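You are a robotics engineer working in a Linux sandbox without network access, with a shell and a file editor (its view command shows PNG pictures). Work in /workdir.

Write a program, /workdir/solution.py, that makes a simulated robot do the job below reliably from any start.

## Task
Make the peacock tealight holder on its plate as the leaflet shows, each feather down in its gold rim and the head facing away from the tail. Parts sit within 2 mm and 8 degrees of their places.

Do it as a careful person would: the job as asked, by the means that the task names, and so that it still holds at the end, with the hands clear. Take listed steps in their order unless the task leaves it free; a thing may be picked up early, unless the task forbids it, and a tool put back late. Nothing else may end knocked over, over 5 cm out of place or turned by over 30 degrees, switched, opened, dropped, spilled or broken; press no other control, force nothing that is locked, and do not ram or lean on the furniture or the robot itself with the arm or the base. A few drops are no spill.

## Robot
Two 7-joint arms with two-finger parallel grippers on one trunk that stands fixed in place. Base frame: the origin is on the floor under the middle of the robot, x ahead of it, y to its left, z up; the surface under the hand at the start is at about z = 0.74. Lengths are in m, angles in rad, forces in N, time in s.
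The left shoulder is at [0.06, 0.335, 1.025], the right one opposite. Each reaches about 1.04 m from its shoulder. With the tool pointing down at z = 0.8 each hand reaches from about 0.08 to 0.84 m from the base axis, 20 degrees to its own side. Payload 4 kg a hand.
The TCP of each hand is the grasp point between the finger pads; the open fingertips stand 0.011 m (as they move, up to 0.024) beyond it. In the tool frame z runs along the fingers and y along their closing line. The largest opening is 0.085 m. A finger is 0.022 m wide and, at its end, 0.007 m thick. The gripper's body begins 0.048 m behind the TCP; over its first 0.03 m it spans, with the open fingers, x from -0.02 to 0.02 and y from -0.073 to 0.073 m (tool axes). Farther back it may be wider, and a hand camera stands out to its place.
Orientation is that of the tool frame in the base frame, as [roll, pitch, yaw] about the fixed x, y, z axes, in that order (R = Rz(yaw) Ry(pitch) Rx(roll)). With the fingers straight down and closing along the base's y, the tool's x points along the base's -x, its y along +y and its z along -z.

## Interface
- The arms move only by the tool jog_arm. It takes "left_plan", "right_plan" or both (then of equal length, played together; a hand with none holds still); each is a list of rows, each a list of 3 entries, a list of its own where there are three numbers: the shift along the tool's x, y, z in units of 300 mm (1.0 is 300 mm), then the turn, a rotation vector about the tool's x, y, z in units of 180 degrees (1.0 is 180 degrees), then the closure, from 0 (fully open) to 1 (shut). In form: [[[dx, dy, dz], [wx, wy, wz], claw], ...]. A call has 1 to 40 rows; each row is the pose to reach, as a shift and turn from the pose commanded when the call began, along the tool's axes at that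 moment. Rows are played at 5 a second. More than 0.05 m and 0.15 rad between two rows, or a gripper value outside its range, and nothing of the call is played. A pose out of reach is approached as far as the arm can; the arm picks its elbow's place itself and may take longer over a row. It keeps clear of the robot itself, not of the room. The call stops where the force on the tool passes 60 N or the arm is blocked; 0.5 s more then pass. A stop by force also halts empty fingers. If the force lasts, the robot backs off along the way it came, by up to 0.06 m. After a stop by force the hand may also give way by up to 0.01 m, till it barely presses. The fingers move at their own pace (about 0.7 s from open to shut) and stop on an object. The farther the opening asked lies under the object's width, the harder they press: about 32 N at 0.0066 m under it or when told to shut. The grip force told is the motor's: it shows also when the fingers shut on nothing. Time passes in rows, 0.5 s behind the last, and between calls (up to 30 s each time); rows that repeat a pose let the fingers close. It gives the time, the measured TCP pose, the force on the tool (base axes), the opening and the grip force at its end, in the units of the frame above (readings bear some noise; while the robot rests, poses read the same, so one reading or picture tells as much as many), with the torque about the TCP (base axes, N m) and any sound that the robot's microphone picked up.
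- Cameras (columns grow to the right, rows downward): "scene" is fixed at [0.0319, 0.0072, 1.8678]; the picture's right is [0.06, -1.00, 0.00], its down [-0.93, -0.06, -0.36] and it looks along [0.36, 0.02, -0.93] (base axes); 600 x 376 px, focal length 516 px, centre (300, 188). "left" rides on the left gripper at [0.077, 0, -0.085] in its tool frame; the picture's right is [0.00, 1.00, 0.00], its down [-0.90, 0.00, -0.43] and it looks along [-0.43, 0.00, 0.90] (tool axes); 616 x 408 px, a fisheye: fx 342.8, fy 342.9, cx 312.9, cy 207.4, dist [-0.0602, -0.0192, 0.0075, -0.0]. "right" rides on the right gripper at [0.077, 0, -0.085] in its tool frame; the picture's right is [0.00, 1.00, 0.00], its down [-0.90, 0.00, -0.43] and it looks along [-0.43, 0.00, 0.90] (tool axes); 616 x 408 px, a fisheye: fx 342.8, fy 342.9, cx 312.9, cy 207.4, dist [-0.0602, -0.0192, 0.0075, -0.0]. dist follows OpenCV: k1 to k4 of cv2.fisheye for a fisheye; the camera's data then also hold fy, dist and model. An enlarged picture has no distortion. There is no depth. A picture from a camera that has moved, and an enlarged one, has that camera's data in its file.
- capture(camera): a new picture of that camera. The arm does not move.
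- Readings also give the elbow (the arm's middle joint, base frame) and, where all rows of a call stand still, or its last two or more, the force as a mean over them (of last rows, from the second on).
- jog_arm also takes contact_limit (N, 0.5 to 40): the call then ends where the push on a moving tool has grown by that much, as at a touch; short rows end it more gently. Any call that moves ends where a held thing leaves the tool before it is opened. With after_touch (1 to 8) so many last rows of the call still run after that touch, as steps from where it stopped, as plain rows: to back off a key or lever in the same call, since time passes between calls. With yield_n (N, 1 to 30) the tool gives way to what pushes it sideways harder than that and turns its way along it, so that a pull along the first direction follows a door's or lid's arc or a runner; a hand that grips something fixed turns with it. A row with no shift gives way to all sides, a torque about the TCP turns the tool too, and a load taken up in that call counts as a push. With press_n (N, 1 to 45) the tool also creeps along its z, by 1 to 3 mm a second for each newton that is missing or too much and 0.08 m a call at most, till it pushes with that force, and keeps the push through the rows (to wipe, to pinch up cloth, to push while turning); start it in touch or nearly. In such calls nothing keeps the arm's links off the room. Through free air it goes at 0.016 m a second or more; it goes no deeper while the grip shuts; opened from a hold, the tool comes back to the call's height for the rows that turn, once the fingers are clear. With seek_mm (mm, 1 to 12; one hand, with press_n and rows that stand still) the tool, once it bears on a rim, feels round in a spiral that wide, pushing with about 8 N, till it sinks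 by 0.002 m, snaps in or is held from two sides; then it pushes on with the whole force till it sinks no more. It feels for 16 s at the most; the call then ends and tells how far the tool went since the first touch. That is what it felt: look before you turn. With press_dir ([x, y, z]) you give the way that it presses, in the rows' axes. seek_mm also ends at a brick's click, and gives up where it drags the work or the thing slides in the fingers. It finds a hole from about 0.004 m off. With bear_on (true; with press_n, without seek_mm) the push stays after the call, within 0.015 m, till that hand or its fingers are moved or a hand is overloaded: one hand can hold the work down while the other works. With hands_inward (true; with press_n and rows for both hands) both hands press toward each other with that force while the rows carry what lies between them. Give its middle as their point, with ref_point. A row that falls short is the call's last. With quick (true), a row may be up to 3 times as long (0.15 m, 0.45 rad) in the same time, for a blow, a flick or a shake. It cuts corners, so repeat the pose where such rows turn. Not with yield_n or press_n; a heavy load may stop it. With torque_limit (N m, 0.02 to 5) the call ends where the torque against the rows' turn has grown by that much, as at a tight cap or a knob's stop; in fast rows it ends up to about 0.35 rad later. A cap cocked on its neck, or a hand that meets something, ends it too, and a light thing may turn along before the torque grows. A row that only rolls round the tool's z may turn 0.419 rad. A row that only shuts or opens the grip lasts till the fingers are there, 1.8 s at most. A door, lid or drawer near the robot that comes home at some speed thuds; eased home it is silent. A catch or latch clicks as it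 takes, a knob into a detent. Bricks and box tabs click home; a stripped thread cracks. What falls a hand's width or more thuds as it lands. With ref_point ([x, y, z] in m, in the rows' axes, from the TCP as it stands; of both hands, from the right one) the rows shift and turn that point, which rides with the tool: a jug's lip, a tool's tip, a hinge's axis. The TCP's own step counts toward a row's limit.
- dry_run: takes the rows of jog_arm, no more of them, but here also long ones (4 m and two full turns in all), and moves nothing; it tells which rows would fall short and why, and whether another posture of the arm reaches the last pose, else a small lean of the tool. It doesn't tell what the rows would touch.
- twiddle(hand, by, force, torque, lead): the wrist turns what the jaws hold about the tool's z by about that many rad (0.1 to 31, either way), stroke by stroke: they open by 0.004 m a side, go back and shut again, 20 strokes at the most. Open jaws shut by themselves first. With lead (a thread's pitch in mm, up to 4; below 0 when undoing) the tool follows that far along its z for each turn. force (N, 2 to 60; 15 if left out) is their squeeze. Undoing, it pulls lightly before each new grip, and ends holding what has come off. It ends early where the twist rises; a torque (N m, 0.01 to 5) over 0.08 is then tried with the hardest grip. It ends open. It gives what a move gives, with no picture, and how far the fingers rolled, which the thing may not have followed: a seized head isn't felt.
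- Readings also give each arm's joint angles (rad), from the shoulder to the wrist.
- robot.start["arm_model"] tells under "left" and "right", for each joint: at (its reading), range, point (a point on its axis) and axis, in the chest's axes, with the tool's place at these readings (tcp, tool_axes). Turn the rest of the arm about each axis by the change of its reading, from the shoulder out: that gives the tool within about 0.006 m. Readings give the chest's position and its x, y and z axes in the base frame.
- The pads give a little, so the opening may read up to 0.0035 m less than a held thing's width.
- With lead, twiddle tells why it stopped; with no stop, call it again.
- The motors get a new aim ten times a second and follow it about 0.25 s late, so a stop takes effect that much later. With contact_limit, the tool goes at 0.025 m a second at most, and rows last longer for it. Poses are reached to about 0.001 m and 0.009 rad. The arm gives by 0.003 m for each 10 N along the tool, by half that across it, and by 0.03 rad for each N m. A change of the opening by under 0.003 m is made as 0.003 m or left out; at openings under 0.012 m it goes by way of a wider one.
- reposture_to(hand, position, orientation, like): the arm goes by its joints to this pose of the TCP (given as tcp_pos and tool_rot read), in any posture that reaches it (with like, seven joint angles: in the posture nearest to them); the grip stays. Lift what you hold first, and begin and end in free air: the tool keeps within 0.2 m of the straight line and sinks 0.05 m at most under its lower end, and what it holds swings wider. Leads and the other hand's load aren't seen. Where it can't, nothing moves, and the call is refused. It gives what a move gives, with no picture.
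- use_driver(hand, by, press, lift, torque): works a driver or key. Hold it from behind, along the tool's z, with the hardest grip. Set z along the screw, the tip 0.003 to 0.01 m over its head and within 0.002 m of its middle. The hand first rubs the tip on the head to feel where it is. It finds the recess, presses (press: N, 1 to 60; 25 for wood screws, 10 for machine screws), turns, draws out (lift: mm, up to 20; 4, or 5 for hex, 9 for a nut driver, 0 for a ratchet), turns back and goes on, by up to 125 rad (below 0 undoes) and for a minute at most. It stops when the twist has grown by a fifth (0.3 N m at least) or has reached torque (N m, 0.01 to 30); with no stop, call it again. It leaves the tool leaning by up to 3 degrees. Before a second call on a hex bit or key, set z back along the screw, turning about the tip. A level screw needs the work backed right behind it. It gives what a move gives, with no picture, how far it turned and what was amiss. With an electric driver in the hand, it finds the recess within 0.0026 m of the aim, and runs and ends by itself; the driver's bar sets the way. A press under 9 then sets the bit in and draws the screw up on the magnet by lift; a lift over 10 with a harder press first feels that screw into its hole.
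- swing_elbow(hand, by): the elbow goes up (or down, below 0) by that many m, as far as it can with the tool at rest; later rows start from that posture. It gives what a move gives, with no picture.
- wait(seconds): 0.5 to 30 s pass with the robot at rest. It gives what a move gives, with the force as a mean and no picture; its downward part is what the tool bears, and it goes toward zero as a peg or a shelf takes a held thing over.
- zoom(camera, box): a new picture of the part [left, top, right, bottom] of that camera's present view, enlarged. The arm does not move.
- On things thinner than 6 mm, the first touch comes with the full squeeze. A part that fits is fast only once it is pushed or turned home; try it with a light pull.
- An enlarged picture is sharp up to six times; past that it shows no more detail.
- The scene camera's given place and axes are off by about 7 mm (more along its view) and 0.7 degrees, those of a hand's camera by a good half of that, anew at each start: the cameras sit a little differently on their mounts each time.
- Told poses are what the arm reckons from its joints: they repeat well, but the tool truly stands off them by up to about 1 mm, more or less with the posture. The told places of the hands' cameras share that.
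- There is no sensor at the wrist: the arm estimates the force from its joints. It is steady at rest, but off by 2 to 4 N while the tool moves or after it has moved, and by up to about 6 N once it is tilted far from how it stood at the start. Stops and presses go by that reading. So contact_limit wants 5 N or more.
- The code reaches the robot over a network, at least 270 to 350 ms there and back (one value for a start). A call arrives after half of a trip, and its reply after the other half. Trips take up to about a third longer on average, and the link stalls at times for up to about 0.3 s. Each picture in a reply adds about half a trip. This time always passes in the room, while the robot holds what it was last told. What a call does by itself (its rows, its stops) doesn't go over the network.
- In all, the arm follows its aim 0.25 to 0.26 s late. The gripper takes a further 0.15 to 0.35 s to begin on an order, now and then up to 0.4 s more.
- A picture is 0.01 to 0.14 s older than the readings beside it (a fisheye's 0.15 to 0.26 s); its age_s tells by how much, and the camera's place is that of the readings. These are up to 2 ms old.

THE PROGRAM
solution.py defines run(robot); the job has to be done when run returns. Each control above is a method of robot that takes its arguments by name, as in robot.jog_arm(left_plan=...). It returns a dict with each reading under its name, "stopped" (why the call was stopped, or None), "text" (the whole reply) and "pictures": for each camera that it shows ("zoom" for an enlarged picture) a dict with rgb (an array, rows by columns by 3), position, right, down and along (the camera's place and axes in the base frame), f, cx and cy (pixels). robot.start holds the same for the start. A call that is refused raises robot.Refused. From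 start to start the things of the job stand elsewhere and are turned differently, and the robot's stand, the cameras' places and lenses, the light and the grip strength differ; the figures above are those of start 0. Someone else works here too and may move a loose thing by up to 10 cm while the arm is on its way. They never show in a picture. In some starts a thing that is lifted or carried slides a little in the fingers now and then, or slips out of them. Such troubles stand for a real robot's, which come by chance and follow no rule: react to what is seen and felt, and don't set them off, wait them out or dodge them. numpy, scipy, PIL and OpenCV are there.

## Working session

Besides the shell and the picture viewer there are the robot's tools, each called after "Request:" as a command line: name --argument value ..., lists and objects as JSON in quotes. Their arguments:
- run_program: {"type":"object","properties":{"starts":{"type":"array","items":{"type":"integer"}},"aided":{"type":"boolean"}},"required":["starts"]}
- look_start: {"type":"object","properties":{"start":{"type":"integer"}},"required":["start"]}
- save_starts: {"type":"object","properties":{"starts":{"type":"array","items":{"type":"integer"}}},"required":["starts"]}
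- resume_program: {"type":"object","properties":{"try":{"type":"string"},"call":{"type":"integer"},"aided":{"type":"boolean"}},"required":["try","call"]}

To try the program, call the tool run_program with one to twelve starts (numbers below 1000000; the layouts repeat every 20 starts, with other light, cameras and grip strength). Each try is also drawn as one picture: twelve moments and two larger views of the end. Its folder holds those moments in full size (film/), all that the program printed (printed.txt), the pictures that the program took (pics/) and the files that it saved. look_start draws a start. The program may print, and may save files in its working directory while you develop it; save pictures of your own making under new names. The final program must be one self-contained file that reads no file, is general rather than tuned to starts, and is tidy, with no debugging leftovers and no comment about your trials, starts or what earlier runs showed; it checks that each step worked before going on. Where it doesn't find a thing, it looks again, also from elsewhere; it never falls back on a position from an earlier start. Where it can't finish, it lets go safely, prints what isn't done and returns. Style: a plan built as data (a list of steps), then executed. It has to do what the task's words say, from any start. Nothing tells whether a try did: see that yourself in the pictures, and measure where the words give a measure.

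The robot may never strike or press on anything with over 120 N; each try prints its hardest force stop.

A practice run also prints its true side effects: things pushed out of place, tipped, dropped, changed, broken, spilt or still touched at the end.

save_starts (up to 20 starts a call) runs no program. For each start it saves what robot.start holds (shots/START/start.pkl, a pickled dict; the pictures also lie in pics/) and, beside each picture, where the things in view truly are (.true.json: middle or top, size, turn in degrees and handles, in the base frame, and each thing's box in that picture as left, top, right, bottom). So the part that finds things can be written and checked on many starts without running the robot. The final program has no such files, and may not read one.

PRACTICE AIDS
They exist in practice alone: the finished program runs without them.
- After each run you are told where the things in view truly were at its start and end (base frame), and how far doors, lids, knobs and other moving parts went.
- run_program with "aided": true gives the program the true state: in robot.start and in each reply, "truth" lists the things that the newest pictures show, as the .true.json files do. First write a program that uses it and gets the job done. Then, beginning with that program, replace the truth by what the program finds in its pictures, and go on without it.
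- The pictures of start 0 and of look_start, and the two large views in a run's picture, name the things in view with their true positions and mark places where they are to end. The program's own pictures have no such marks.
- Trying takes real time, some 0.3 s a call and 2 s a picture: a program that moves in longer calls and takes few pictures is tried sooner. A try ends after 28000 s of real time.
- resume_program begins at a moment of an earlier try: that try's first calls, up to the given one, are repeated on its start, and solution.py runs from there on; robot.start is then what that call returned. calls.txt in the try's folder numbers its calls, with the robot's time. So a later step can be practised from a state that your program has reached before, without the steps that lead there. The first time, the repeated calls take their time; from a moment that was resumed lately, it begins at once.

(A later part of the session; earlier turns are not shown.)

Request:
run_program --starts '[350,329,316,194,313]' --aided true

```text
start 350: the program ran to its end; ended at 1164 s after 737 calls; force stops 0; side effects: none; picture: runs/053_start350/film.png
truly, at the start (base frame, m): peacock plate middle [0.513, -0.025, 0.772], turned -90.0 degrees; purple silk bangle middle [0.361, -0.282, 0.756], turned -96.0 degrees; gold silk bangle middle [0.363, -0.375, 0.752], turned -40.0 degrees; purple silk bangle middle [0.507, -0.289, 0.756], turned 93.0 degrees; candle cup middle [0.481, -0.211, 0.761], turned 101.0 degrees; tealight middle [0.621, -0.204, 0.759], turned 98.0 degrees; peacock head middle [0.524, -0.387, 0.78], turned 64.0 degrees; large teal feather middle [0.737, 0.218, 0.746], turned -124.0 degrees; large blue feather middle [0.619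, 0.222, 0.757], turned 79.0 degrees; large teal feather middle [0.458, 0.25, 0.757], turned 148.0 degrees; large blue feather middle [0.484, 0.143, 0.757], turned 20.0 degrees; large teal feather middle [0.471, 0.331, 0.753], turned 97.0 degrees; large blue feather middle [0.571, 0.337, 0.749], turned 18.0 degrees; large teal feather middle [0.352, 0.131, 0.757], turned -135.0 degrees; small green feather middle [0.353, 0.067, 0.757], turned -137.0 degrees; small green feather middle [0.351, 0.314, 0.757], turned 39.0 degrees
truly, at the end (base frame, m): peacock plate middle [0.513, -0.025, 0.772], turned -90.0 degrees; purple silk bangle middle [0.353, -0.281, 0.756], turned -81.0 degrees; gold silk bangle middle [0.362, -0.375, 0.752], turned -41.0 degrees; purple silk bangle middle [0.502, -0.286, 0.756], turned 128.0 degrees; candle cup middle [0.481, -0.211, 0.761], turned 101.0 degrees; tealight middle [0.621, -0.204, 0.759], turned 98.0 degrees; peacock head middle [0.524, -0.387, 0.78], turned 64.0 degrees; large teal feather middle [0.737, 0.218, 0.746], turned -124.0 degrees; large blue feather middle [0.619, 0.222, 0.757], turned 79.0 degrees; large teal feather middle [0.458, 0.25, 0.757], turned 148.0 degrees; large blue feather middle [0.484, 0.143, 0.757], turned 20.0 degrees; large teal feather middle [0.471, 0.332, 0.753], turned 95.0 degrees; large blue feather middle [0.571, 0.337, 0.749], turned 18.0 degrees; large teal feather middle [0.352, 0.131, 0.757], turned -135.0 degrees; small green feather middle [0.353, 0.067, 0.757], turned -137.0 degrees; small green feather middle [0.351, 0.314, 0.757], turned 39.0 degrees
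0 .....X......
1 ............
2 ............
3 ............
4 ............
calls 737 sim 1163 cpu 29 real 941

start 329: the program ran to its end; ended at 1177 s after 735 calls; force stops 0; side effects: none; picture: runs/053_start329/film.png
truly, at the start (base frame, m): peacock plate middle [0.463, 0.025, 0.772], turned -90.0 degrees; purple silk bangle middle [0.291, -0.002, 0.754], turned 173.0 degrees; gold silk bangle middle [0.292, -0.322, 0.751], turned -54.0 degrees; purple silk bangle middle [0.418, -0.266, 0.756], turned -107.0 degrees; candle cup middle [0.478, -0.174, 0.761], turned -84.0 degrees; tealight middle [0.617, -0.227, 0.748], turned 117.0 degrees; peacock head middle [0.54, -0.303, 0.791], turned 26.0 degrees; large teal feather middle [0.65, 0.28, 0.746], turned 78.0 degrees; large blue feather middle [0.579, 0.266, 0.757], turned 139.0 degrees; large teal feather middle [0.533, 0.404, 0.746], turned -133.0 degrees; large blue feather middle [0.331, 0.246, 0.757], turned 140.0 degrees; large teal feather middle [0.374, 0.326, 0.757], turned -71.0 degrees; large blue feather middle [0.49, 0.337, 0.757], turned -30.0 degrees; large teal feather middle [0.478, 0.271, 0.757], turned -35.0 degrees; small green feather middle [0.588, 0.328, 0.757], turned -97.0 degrees; small green feather middle [0.381, 0.268, 0.757], turned -155.0 degrees
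truly, at the end (base frame, m): peacock plate middle [0.463, 0.025, 0.772], turned -90.0 degrees; purple silk bangle middle [0.29, -0.002, 0.754], turned 173.0 degrees; gold silk bangle middle [0.292, -0.323, 0.751], turned -55.0 degrees; purple silk bangle middle [0.412, -0.274, 0.756], turned -39.0 degrees; candle cup middle [0.478, -0.174, 0.761], turned -84.0 degrees; tealight middle [0.617, -0.227, 0.748], turned 117.0 degrees; peacock head middle [0.54, -0.303, 0.791], turned 26.0 degrees; large teal feather middle [0.65, 0.28, 0.746], turned 78.0 degrees; large blue feather middle [0.579, 0.266, 0.757], turned 139.0 degrees; large teal feather middle [0.533, 0.404, 0.746], turned -133.0 degrees; large blue feather middle [0.331, 0.246, 0.757], turned 140.0 degrees; large teal feather middle [0.374, 0.326, 0.757], turned -71.0 degrees; large blue feather middle [0.49, 0.337, 0.757], turned -30.0 degrees; large teal feather middle [0.478, 0.271, 0.757], turned -35.0 degrees; small green feather middle [0.588, 0.328, 0.757], turned -97.0 degrees; small green feather middle [0.381, 0.268, 0.757], turned -155.0 degrees
0 c...X.......
1 ..........c.
2 ............
3 ............
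4 ............
calls 735 sim 1177 cpu 27 real 954

start 316: the program ran to its end; ended at 1174 s after 731 calls; force stops 0; side effects: none; picture: runs/053_start316/film.png
truly, at the start (base frame, m): peacock plate middle [0.579, -0.177, 0.772], turned 94.0 degrees; purple silk bangle middle [0.396, -0.375, 0.756], turned 129.0 degrees; gold silk bangle middle [0.456, -0.494, 0.756], turned 49.0 degrees; purple silk bangle middle [0.577, -0.567, 0.745], turned 29.0 degrees; candle cup middle [0.545, -0.37, 0.761], turned -90.0 degrees; tealight middle [0.656, -0.407, 0.759], turned 25.0 degrees; peacock head middle [0.593, -0.471, 0.791], turned 107.0 degrees; large teal feather middle [0.644, 0.004, 0.757], turned -17.0 degrees; large blue feather middle [0.787, 0.058, 0.746], turned 56.0 degrees; large teal feather middle [0.592, 0.227, 0.746], turned 9.0 degrees; large blue feather middle [0.417, -0.089, 0.757], turned 7.0 degrees; large teal feather middle [0.639, 0.199, 0.746], turned 155.0 degrees; large blue feather middle [0.536, 0.127, 0.757], turned -153.0 degrees; large teal feather middle [0.462, 0.059, 0.757], turned -92.0 degrees; small green feather middle [0.415, -0.048, 0.757], turned -169.0 degrees; small green feather middle [0.419, -0.17, 0.757], turned 126.0 degrees
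truly, at the end (base frame, m): peacock plate middle [0.579, -0.177, 0.772], turned 94.0 degrees; purple silk bangle middle [0.396, -0.375, 0.755], turned 130.0 degrees; gold silk bangle middle [0.451, -0.488, 0.756], turned 80.0 degrees; purple silk bangle middle [0.57, -0.565, 0.745], turned 58.0 degrees; candle cup middle [0.545, -0.37, 0.761], turned -90.0 degrees; tealight middle [0.656, -0.407, 0.759], turned 25.0 degrees; peacock head middle [0.593, -0.471, 0.791], turned 107.0 degrees; large teal feather middle [0.644, 0.004, 0.757], turned -17.0 degrees; large blue feather middle [0.787, 0.058, 0.746], turned 56.0 degrees; large teal feather middle [0.592, 0.227, 0.746], turned 9.0 degrees; large blue feather middle [0.417, -0.089, 0.757], turned 7.0 degrees; large teal feather middle [0.639, 0.199, 0.746], turned 155.0 degrees; large blue feather middle [0.536, 0.127, 0.757], turned -153.0 degrees; large teal feather middle [0.462, 0.059, 0.757], turned -92.0 degrees; small green feather middle [0.415, -0.048, 0.757], turned -169.0 degrees; small green feather middle [0.419, -0.17, 0.757], turned 126.0 degrees
0 ...cc......X
1 X..........X
2 ............
3 ............
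4 ............
calls 731 sim 1174 cpu 28 real 881

start 194: the program ran to its end; ended at 1118 s after 728 calls; force stops 0; side effects: none; picture: runs/053_start194/film.png
truly, at the start (base frame, m): peacock plate middle [0.513, -0.125, 0.772], turned -90.0 degrees; purple silk bangle middle [0.336, -0.184, 0.753], turned 39.0 degrees; gold silk bangle middle [0.375, -0.402, 0.756], turned -125.0 degrees; purple silk bangle middle [0.597, -0.494, 0.751], turned -131.0 degrees; candle cup middle [0.519, -0.347, 0.761], turned -87.0 degrees; tealight middle [0.649, -0.379, 0.756], turned -34.0 degrees; peacock head middle [0.555, -0.423, 0.791], turned 5.0 degrees; large teal feather middle [0.594, 0.054, 0.757], turned -17.0 degrees; large blue feather middle [0.594, 0.115, 0.757], turned 12.0 degrees; large teal feather middle [0.508, 0.167, 0.757], turned 128.0 degrees; large blue feather middle [0.358, 0.194, 0.757], turned 84.0 degrees; large teal feather middle [0.428, 0.276, 0.746], turned -169.0 degrees; large blue feather middle [0.45, 0.148, 0.757], turned 105.0 degrees; large teal feather middle [0.356, -0.069, 0.757], turned -123.0 degrees; small green feather middle [0.659, 0.202, 0.746], turned -116.0 degrees; small green feather middle [0.483, 0.085, 0.757], turned 121.0 degrees
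truly, at the end (base frame, m): peacock plate middle [0.513, -0.125, 0.772], turned -90.0 degrees; purple silk bangle middle [0.335, -0.184, 0.753], turned 39.0 degrees; gold silk bangle middle [0.372, -0.402, 0.756], turned -47.0 degrees; purple silk bangle middle [0.597, -0.495, 0.751], turned -131.0 degrees; candle cup middle [0.519, -0.347, 0.761], turned -87.0 degrees; tealight middle [0.65, -0.379, 0.756], turned -34.0 degrees; peacock head middle [0.556, -0.423, 0.791], turned 5.0 degrees; large teal feather middle [0.594, 0.054, 0.757], turned -17.0 degrees; large blue feather middle [0.594, 0.115, 0.757], turned 12.0 degrees; large teal feather middle [0.508, 0.167, 0.757], turned 128.0 degrees; large blue feather middle [0.358, 0.194, 0.757], turned 84.0 degrees; large teal feather middle [0.428, 0.276, 0.746], turned -169.0 degrees; large blue feather middle [0.45, 0.148, 0.757], turned 105.0 degrees; large teal feather middle [0.356, -0.069, 0.757], turned -123.0 degrees; small green feather middle [0.659, 0.202, 0.746], turned -116.0 degrees; small green feather middle [0.483, 0.085, 0.757], turned 121.0 degrees
0 ....X.......
1 ...X.....X..
2 ............
3 ............
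4 ............
calls 728 sim 1117 cpu 27 real 901

start 313: the program ran to its end; ended at 1206 s after 734 calls; force stops 0; side effects: none; picture: runs/053_start313/film.png
truly, at the start (base frame, m): peacock plate middle [0.463, -0.075, 0.772], turned -90.0 degrees; purple silk bangle middle [0.291, -0.199, 0.754], turned -72.0 degrees; gold silk bangle middle [0.318, -0.382, 0.756], turned 158.0 degrees; purple silk bangle middle [0.452, -0.417, 0.756], turned -49.0 degrees; candle cup middle [0.598, -0.432, 0.757], turned 85.0 degrees; tealight middle [0.573, -0.244, 0.759], turned -96.0 degrees; peacock head middle [0.544, -0.385, 0.791], turned 174.0 degrees; large teal feather middle [0.601, 0.175, 0.753], turned -178.0 degrees; large blue feather middle [0.54, 0.097, 0.757], turned -27.0 degrees; large teal feather middle [0.483, 0.288, 0.751], turned 79.0 degrees; large blue feather middle [0.456, 0.087, 0.757], turned -149.0 degrees; large teal feather middle [0.392, 0.323, 0.746], turned 163.0 degrees; large blue feather middle [0.533, 0.281, 0.753], turned -122.0 degrees; large teal feather middle [0.33, 0.096, 0.757], turned -103.0 degrees; small green feather middle [0.385, 0.155, 0.757], turned 48.0 degrees; small green feather middle [0.406, 0.101, 0.757], turned 23.0 degrees
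truly, at the end (base frame, m): peacock plate middle [0.463, -0.075, 0.772], turned -90.0 degrees; purple silk bangle middle [0.29, -0.199, 0.754], turned -72.0 degrees; gold silk bangle middle [0.309, -0.372, 0.756], turned 178.0 degrees; purple silk bangle middle [0.437, -0.418, 0.756], turned -8.0 degrees; candle cup middle [0.599, -0.434, 0.757], turned 85.0 degrees; tealight middle [0.573, -0.244, 0.759], turned -96.0 degrees; peacock head middle [0.544, -0.385, 0.791], turned 174.0 degrees; large teal feather middle [0.603, 0.175, 0.752], turned -177.0 degrees; large blue feather middle [0.54, 0.097, 0.757], turned -27.0 degrees; large teal feather middle [0.483, 0.288, 0.751], turned 79.0 degrees; large blue feather middle [0.456, 0.087, 0.757], turned -149.0 degrees; large teal feather middle [0.392, 0.323, 0.746], turned 163.0 degrees; large blue feather middle [0.533, 0.284, 0.752], turned -129.0 degrees; large teal feather middle [0.33, 0.096, 0.757], turned -103.0 degrees; small green feather middle [0.385, 0.155, 0.757], turned 48.0 degrees; small green feather middle [0.406, 0.101, 0.757], turned 23.0 degrees
0 X..c.cc....c
1 c.cc.....X.c
2 cX..c..c...X
3 cXXccXc..c.X
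4 ............
calls 734 sim 1205 cpu 29 real 982
```

```bash
cd /workdir/runs; grep TRIAL 053_start313/trace.txt | sed 's/.*TRIAL //; s/  */ /g' | sort -s -k1,1 | grep "^[234]" | cut -c1-170; for r in 350 316; do grep "TRIAL [24]" 053_start$r/trace.txt | sed 's/.*TRIAL //; s/  */ /g' | sort -s -k1,1 | cut -c1-150 | awk 'NR%2'; done
```

```text
2 True at 70.3/0.0 z0.4 f-2 | shut! 54.3/22.8 z1.5 f-0 | settle 46.0/10.7 z1.7 f2 | lift 46.0/9.3 z23.6 f-2 | s0.72 [-6.3 -0. 17.9] | [-6.7 1.2 17.6] yaw46 tilt0
2 False at 70.3/0.2 z-0.2 f-2 | shut 42.6/21.9 z2.2 f3 | lift! 46.4/0.1 z23.8 f0 | settle 46.4/0.0 z23.7 f0
2 True at 70.7/0.0 z-0.0 f0 | shut 47.1/10.4 z2.6 f2 | lift 46.0/8.3 z23.8 f-2 | s0.61 [-5.4 -0.3 19. ] | [-5.5 1.4 19.5] yaw45 tilt0
2 True at 70.3/0.0 z0.1 f-1 | shut 46.7/9.1 z1.9 f2 | lift 46.4/8.8 z23.4 f-3 | s0.64 [-5.9 -0.1 18.2] | [-6.3 1.3 17.8] yaw45 tilt0
2 True at 69.9/0.1 z0.2 f-2 | shut! 48.6/14.9 z2.0 f-0 | settle 46.0/9.8 z2.5 f0 | lift 46.0/9.2 z23.8 f-1 | s0.61 [-6.5 -0.3 18.8] | [-6.4 0.8 18.7] yaw45 tilt0
2 True at 70.3/0.0 z0.2 f0 | shut 47.9/6.8 z1.9 f3 | lift 47.9/7.3 z23.7 f-2 | s0.65 [-6.8 -0.4 18. ] | [-6.7 0.9 17.5] yaw75 tilt0
2 True at 70.7/0.1 z-0.1 f-0 | shut 46.0/11.4 z1.8 f1 | lift 46.0/11.2 z23.2 f-2 | s0.71 [-0.3 -0. 18. ] | [-0.4 0.1 18.4] yaw-111 tilt0
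2 True at 70.3/0.0 z0.4 f-1 | shut! 55.5/17.9 z0.9 f-2 | settle 41.4/19.9 z2.0 f1 | lift 47.1/7.8 z23.2 f-3 | s0.66 [-1.3 0.5 18.2] | [-0.5 0.5 17.9] yaw-105 tilt0
2 True at 69.9/0.1 z0.3 f-1 | shut 47.9/8.0 z2.8 f2 | lift 47.9/6.7 z23.9 f-2 | s0.74 [ 0.2 0.1 19.1] | [-0.1 0.6 19. ] yaw-106 tilt0
2 True at 69.9/0.1 z0.5 f-1 | shut 47.1/8.5 z2.7 f4 | lift 47.9/7.8 z23.2 f-2 | s0.77 [ 0.3 0. 18.9] | [ 0.5 0.3 19.9] yaw-105 tilt1
2 True at 70.3/0.0 z0.3 f-3 | shut 45.2/0.0 z2.2 f-3 | lift 47.9/7.1 z23.3 f-2 | s0.64 [-0.7 -0.1 18.5] | [-0.1 1. 18.1] yaw-106 tilt0
2 False at 69.9/0.0 z-0.0 f-1 | shut 56.2/1.5 z0.9 f-2 | lift! 46.4/0.2 z23.6 f-2 | settle 46.4/0.0 z23.5 f-2
3 True at 70.3/0.1 z-0.1 f0 | shut! 52.4/23.6 z2.5 f-2 | settle! 56.6/4.6 z2.6 f-0 | lift 46.4/8.6 z24.9 f-3 | s0.72 [-6.1 0.2 18.9] | [-6.6 0.8 19.4] yaw45 tilt1
3 False at 70.3/0.1 z-0.5 f-2 | shut 46.7/8.6 z2.4 f-3 | lift! 46.4/0.0 z17.4 f-0 | settle 46.4/0.0 z17.1 f-0
3 False at 70.7/0.0 z-0.1 f-1 | shut 46.7/8.0 z2.8 f-2 | lift! 46.7/0.1 z24.2 f-2 | settle 46.7/0.1 z24.2 f-2
3 True at 70.3/0.0 z0.5 f-0 | shut! 56.6/4.9 z2.7 f-2 | settle 46.4/9.7 z3.6 f1 | lift 46.0/8.6 z25.3 f-2 | s0.65 [-6.5 -0.3 19.8] | [-6.5 1.4 19.9] yaw45 tilt0
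3 True at 70.7/0.0 z-0.6 f-1 | shut! 56.6/14.8 z2.6 f-2 | settle 47.5/7.7 z3.0 f2 | lift 47.1/7.4 z24.7 f-2 | s0.60 [-5.5 -0.1 19.4] | [-5.6 1.3 19. ] yaw45 tilt0
3 False at 70.3/0.0 z0.4 f-3 | shut 47.9/3.1 z2.1 f-2 | lift! 46.7/0.1 z24.6 f0 | settle 46.7/0.1 z24.4 f0
3 True at 70.7/0.1 z0.0 f0 | shut! 54.7/18.5 z1.9 f-3 | settle 46.0/10.5 z2.9 f-0 | lift 45.6/9.3 z24.0 f-2 | s0.71 [-0.8 0.1 19.2] | [-0.8 0.8 19.6] yaw-105 tilt0
3 True at 70.7/0.1 z0.4 f1 | shut 45.6/9.9 z2.6 f-1 | lift 45.6/9.6 z24.6 f-1 | s0.70 [ 0.6 -0. 18.8] | [ 0.4 0.9 19.2] yaw-105 tilt0
3 True at 70.3/0.1 z0.5 f-1 | shut 46.7/9.1 z2.8 f-2 | lift 46.0/8.6 z24.3 f-1 | s0.73 [ 0.1 0.1 19.1] | [-0.5 0. 20.3] yaw-105 tilt0
3 True at 70.3/0.0 z0.0 f-1 | shut! 50.5/17.1 z2.1 f-1 | settle 46.0/8.9 z2.3 f-1 | lift 46.0/9.2 z24.4 f-0 | s0.75 [ 0.3 0. 18.6] | [-0.5 0.3 19.1] yaw-105 tilt0
3 True at 70.3/0.0 z0.1 f-2 | shut 45.6/10.4 z3.7 f3 | lift 45.6/10.4 z24.5 f-3 | s0.81 [-0. 0. 20.] | [-0.9 0.7 20.3] yaw-105 tilt0
3 False at 70.3/0.0 z-0.2 f-1 | shut 52.8/0.0 z1.7 f-2 | lift! 44.5/0.2 z24.1 f-0 | settle 47.1/0.0 z24.2 f-0
4 True at 70.3/0.2 z0.6 f-1 | shut 44.8/11.8 z2.3 f2 | lift 44.1/10.8 z24.2 f-2 | s0.68 [-6.2 -0.2 18.6] | [-6.6 0.4 18.6] yaw45 tilt0
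4 True at 70.3/0.1 z-0.1 f-0 | shut 43.7/14.2 z2.3 f3 | lift 44.5/11.8 z23.5 f-2 | s0.66 [-5.3 -0.2 18.7] | [-5.4 0.6 19.1] yaw45 tilt0
4 True at 69.9/0.0 z0.1 f-0 | shut 44.5/11.8 z2.3 f-2 | lift 44.5/11.8 z23.9 f-2 | s0.74 [-6.4 -0. 18.5] | [-6.6 0.8 19.4] yaw45 tilt0
4 True at 70.7/0.0 z-0.6 f-1 | shut 43.7/14.2 z3.0 f1 | lift 44.5/12.5 z23.7 f-1 | s0.76 [-6.5 -0. 19.2] | [-6.7 0.9 19.3] yaw45 tilt0
4 True at 70.3/0.1 z0.0 f0 | shut 44.1/10.1 z2.2 f3 | lift 44.5/12.5 z23.5 f-2 | s0.73 [-5.9 0.1 18.6] | [-6.3 1.2 19.6] yaw45 tilt0
4 True at 70.7/0.0 z-0.4 f0 | shut 43.3/14.0 z1.9 f0 | lift 43.7/10.8 z23.1 f1 | s0.68 [-5.8 0. 18.2] | [-7. 0.7 19.2] yaw75 tilt0
4 True at 70.3/0.2 z-0.2 f0 | shut 43.7/14.7 z3.2 f6 | lift 44.5/11.3 z23.4 f-2 | s0.71 [-0.5 -0.1 19.5] | [-0.2 0.4 19.8] yaw-105 tilt0
4 True at 70.3/0.1 z-0.5 f-2 | shut 44.8/12.1 z2.9 f1 | lift 44.5/11.5 z23.8 f-0 | s0.74 [ 0.3 0.1 19.2] | [ 0.6 0. 20. ] yaw-105 tilt0
4 True at 69.9/0.0 z-0.2 f-2 | shut 44.5/12.7 z3.2 f4 | lift 44.1/12.5 z24.3 f-1 | s0.74 [ 0.2 0. 19.5] | [-0.2 0.2 19.4] yaw-105 tilt0
4 True at 70.7/0.0 z0.3 f-3 | shut 44.5/12.4 z2.2 f0 | lift 44.5/11.9 z23.8 f-2 | s0.81 [-0.2 0. 18.4] | [-0.5 0.4 18.9] yaw-105 tilt0
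4 True at 70.3/0.1 z0.2 f-1 | shut 43.7/14.5 z1.9 f1 | lift 44.5/11.6 z23.5 f-2 | s0.65 [-0.9 0.1 18.2] | [-0.8 1.3 17.6] yaw-105 tilt0
4 True at 70.3/0.1 z-0.2 f-2 | shut 45.2/11.5 z2.0 f-1 | lift 44.1/11.8 z23.9 f-2 | s0.67 [-0.1 -0. 18.3] | [-0.2 -0.1 18.2] yaw-75 tilt0
2 True at 70.8/0.1 z-0.3 f1 | shut 48.0/5.5 z2.2 f3 | lift 48.4/6.2 z23.6 f0 | s0.65 [ 0.2 0.3 18.4] | [ 0.4 0.1 18.6] yaw45 tilt0
2 True at 70.4/0.0 z-0.2 f2 | shut 48.0/7.3 z1.9 f3 | lift 48.9/6.0 z23.5 f-1 | s0.76 [-0.2 -0. 18.2] | [-1.2 0.1 18.4] yaw45 tilt0
2 True at 70.8/0.0 z-0.1 f2 | shut 48.4/7.0 z2.6 f3 | lift 48.4/7.1 z23.5 f-0 | s0.74 [-0.9 -0. 18.8] | [-1.3 0.5 19.9] yaw44 tilt0
2 True at 70.4/0.0 z-0.3 f3 | shut 49.1/7.4 z1.3 f4 | lift 48.9/7.0 z22.9 f1 | s0.84 [ 0.2 -0.2 17.6] | [ 0.1 -0.3 19.3] yaw-97 tilt0
2 True at 70.4/0.2 z0.0 f2 | shut 48.0/8.0 z2.0 f2 | lift 48.4/6.5 z23.6 f0 | s0.84 [-0.2 -0.1 18.3] | [-0.3 0.4 19.9] yaw-107 tilt0
2 True at 70.8/0.0 z0.2 f3 | shut 48.0/5.7 z1.9 f6 | lift 48.4/6.9 z23.3 f-1 | s0.74 [-0.3 -0.1 18.2] | [-0.4 0.4 19.7] yaw-106 tilt0
4 True at 70.4/0.1 z0.0 f2 | shut 47.6/9.6 z2.4 f3 | lift 45.6/10.1 z23.5 f-2 | s0.69 [ 0.2 0.1 18.7] | [-0.1 0.3 19.4] yaw45 tilt0
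4 True at 70.0/0.0 z0.0 f3 | shut 47.2/9.6 z2.4 f4 | lift 45.6/10.1 z23.2 f-0 | s0.79 [ 0.2 -0.1 18.7] | [-0.7 0.9 19.8] yaw45 tilt0
4 True at 70.0/0.0 z-0.1 f3 | shut 47.6/10.1 z1.9 f4 | lift 45.6/9.8 z23.5 f-0 | s0.77 [-0.5 -0. 18.1] | [-1.1 0.1 18.8] yaw45 tilt0
4 True at 70.4/0.1 z-0.1 f4 | shut 47.6/9.5 z2.0 f4 | lift 46.1/10.4 z23.6 f-0 | s0.91 [ 0. -0.1 18.2] | [-0.5 0.4 19.8] yaw-103 tilt0
4 True at 70.4/0.0 z0.3 f4 | shut 47.2/9.1 z1.9 f4 | lift 45.6/10.0 z23.9 f2 | s0.79 [ 0.1 -0.1 18.1] | [-0.3 0.4 20.2] yaw-105 tilt0
4 True at 70.0/0.0 z0.2 f3 | shut 46.8/9.3 z2.3 f4 | lift 45.6/9.8 z23.7 f1 | s0.73 [ 0.1 -0. 18.5] | [-0.3 -0.3 19.9] yaw-105 tilt0
2 True at 70.0/0.1 z-0.9 f-1 | shut 48.4/4.6 z1.9 f1 | lift 48.8/6.6 z22.8 f-2 | s0.75 [-0.2 0. 18.1] | [-1.9 -0.4 18.7] yaw-15 tilt0
2 True at 70.4/0.1 z-0.1 f0 | shut 47.2/21.9 z2.4 f2 | lift 48.4/6.6 z23.7 f-1 | s0.65 [-1.2 0.5 18.7] | [-1.7 -0.5 17.9] yaw-15 tilt0
2 True at 70.8/0.0 z-0.1 f-1 | shut 47.6/8.0 z2.4 f2 | lift 48.0/6.8 z23.7 f-1 | s0.69 [ 0.4 0.2 18.7] | [-1.4 -1. 19.4] yaw-15 tilt0
2 True at 70.8/0.0 z-0.5 f-0 | shut 47.6/7.9 z1.6 f-0 | lift 48.4/6.2 z23.3 f-2 | s0.70 [ 0.1 0. 17.9] | [-0.9 -0.2 17.8] yaw45 tilt0
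2 True at 70.4/0.1 z-0.4 f1 | shut 48.0/4.4 z2.1 f1 | lift 48.4/6.0 z23.2 f-2 | s0.71 [ 0.1 0.2 18.4] | [-1.2 0.1 18.9] yaw45 tilt0
2 True at 70.4/0.1 z0.3 f1 | shut 48.0/5.7 z2.4 f1 | lift 48.4/7.2 z23.1 f-2 | s0.75 [ 0.4 -0. 18.6] | [-1.3 -0.4 19.1] yaw44 tilt0
4 True at 70.0/0.1 z-0.3 f0 | shut 44.8/11.2 z2.7 f4 | lift 45.2/10.1 z23.2 f-1 | s0.67 [-0.7 0.4 19. ] | [-2. -0.4 19.2] yaw-15 tilt0
4 True at 70.4/0.1 z-0.5 f1 | shut 45.6/10.6 z2.8 f2 | lift 45.2/9.9 z23.3 f-2 | s0.71 [ 0.2 0.1 19.1] | [-1.3 -0.6 19.7] yaw-15 tilt0
4 True at 70.8/0.1 z0.1 f-0 | shut 45.2/11.6 z3.2 f2 | lift 45.6/10.3 z24.0 f-2 | s0.77 [ 0.2 -0.1 19.5] | [-0.8 -0.7 20.1] yaw-15 tilt0
4 True at 70.4/0.0 z-0.6 f-1 | shut 44.8/11.7 z2.7 f1 | lift 45.6/10.2 z23.2 f-2 | s0.72 [ 0. 0. 19.] | [-1.6 0. 19. ] yaw45 tilt0
4 True at 70.4/0.1 z0.1 f0 | shut 45.2/9.9 z2.6 f3 | lift 45.2/10.8 z23.2 f-1 | s0.67 [ 0.2 0.2 18.9] | [-1.6 0.4 19.8] yaw45 tilt0
4 True at 70.4/0.0 z-0.4 f0 | shut 45.6/10.7 z3.3 f4 | lift 45.2/10.3 z23.9 f-0 | s0.65 [ 0.7 0.2 19.6] | [-0.4 0.1 20.6] yaw45 tilt0
```

```bash
cd /workdir && ls src dev && wc -l src/*.py && cat build.sh
```

```text
dev:
_all.py
at.py
at2.py
ba.py
bang.py
base0.py
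cal.pkl
cal0.pkl
cases.py
cfg.py
chk.py
chk2.py
collect.py
dbg.py
drags.py
drop.py
e.py
e1.py
e2.py
e3.py
e4.py
e5.py
e6.py
ed.py
ex.py
exp1.py
exp2.py
exp3.py
exp4.py
exp5.py
far.py
feathers.pkl
fing.py
fv.py
geo.py
geo2.py
geo3.py
groups.pkl
h1.py
head.pkl
heads.py
hl.py
hv.py
hybrid.py
inhand.pkl
judge.py
k1.py
k2.py
k3.py
k4.py
leaf.py
lg.py
lib.py
lv.py
mont.py
n1.py
off.py
p1.py
p2.py
p3.py
p4.py
parts.pkl
pg.py
pg2.py
pg3.py
pics.py
q1.py
q2.py
q3.py
q4.py
q5.py
q6.py
q7.py
r1.py
r2.py
r3.py
r4.py
r5.py
r6.py
r7.py
r8.py
rec.py
replay.py
s1.py
s2.py
s3.pkl
s3.py
s4.py
sheet.py
short.py
solution_v1.py
stats.py
sv.py
t1.py
t10.py
t11.py
t12.py
t13.py
t14.py
t15.py
t16.py
t17.py
t18.py
t19.py
t2.py
t20.py
t21.py
t22.py
t23.py
t24.py
t25.py
t26.py
t27.py
t28.py
t29.py
t3.py
t30.py
t31.py
t32.py
t33.py
t34.py
t35.py
t36.py
t37.py
t38.py
t39.py
t4.py
t5.py
t6.py
t7.py
t8.py
t9.py
t_second.py
t_shallow.py
tr.sh
trace.py
tv.sh
tw.sh
v1.py
v2.py
w1.py
w10.py
w2.py
w3.py
w4.py
w5.py
w6.py
w7.py
w8.py
w9.py
x3.sh
x_drag.py
x_match.py
x_ring.py

src:
00_top.py
10_geometry.py
20_shapes.py
30_view.py
35_fit.py
40_arm.py
50_world.py
55_route.py
60_grasp.py
65_examine.py
70_plan.py
80_builder.py
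90_run.py
    30 src/00_top.py
    93 src/10_geometry.py
   315 src/20_shapes.py
   189 src/30_view.py
   201 src/35_fit.py
   184 src/40_arm.py
   243 src/50_world.py
    92 src/55_route.py
   215 src/60_grasp.py
   131 src/65_examine.py
    37 src/70_plan.py
   576 src/80_builder.py
    36 src/90_run.py
  2342 total
#!/bin/bash
# build.sh [extra files]: lib.py is the clean program, solution.py the program plus extras
cd /workdir; cat src/*.py > dev/lib.py; cat dev/lib.py "$@" > solution.py
```

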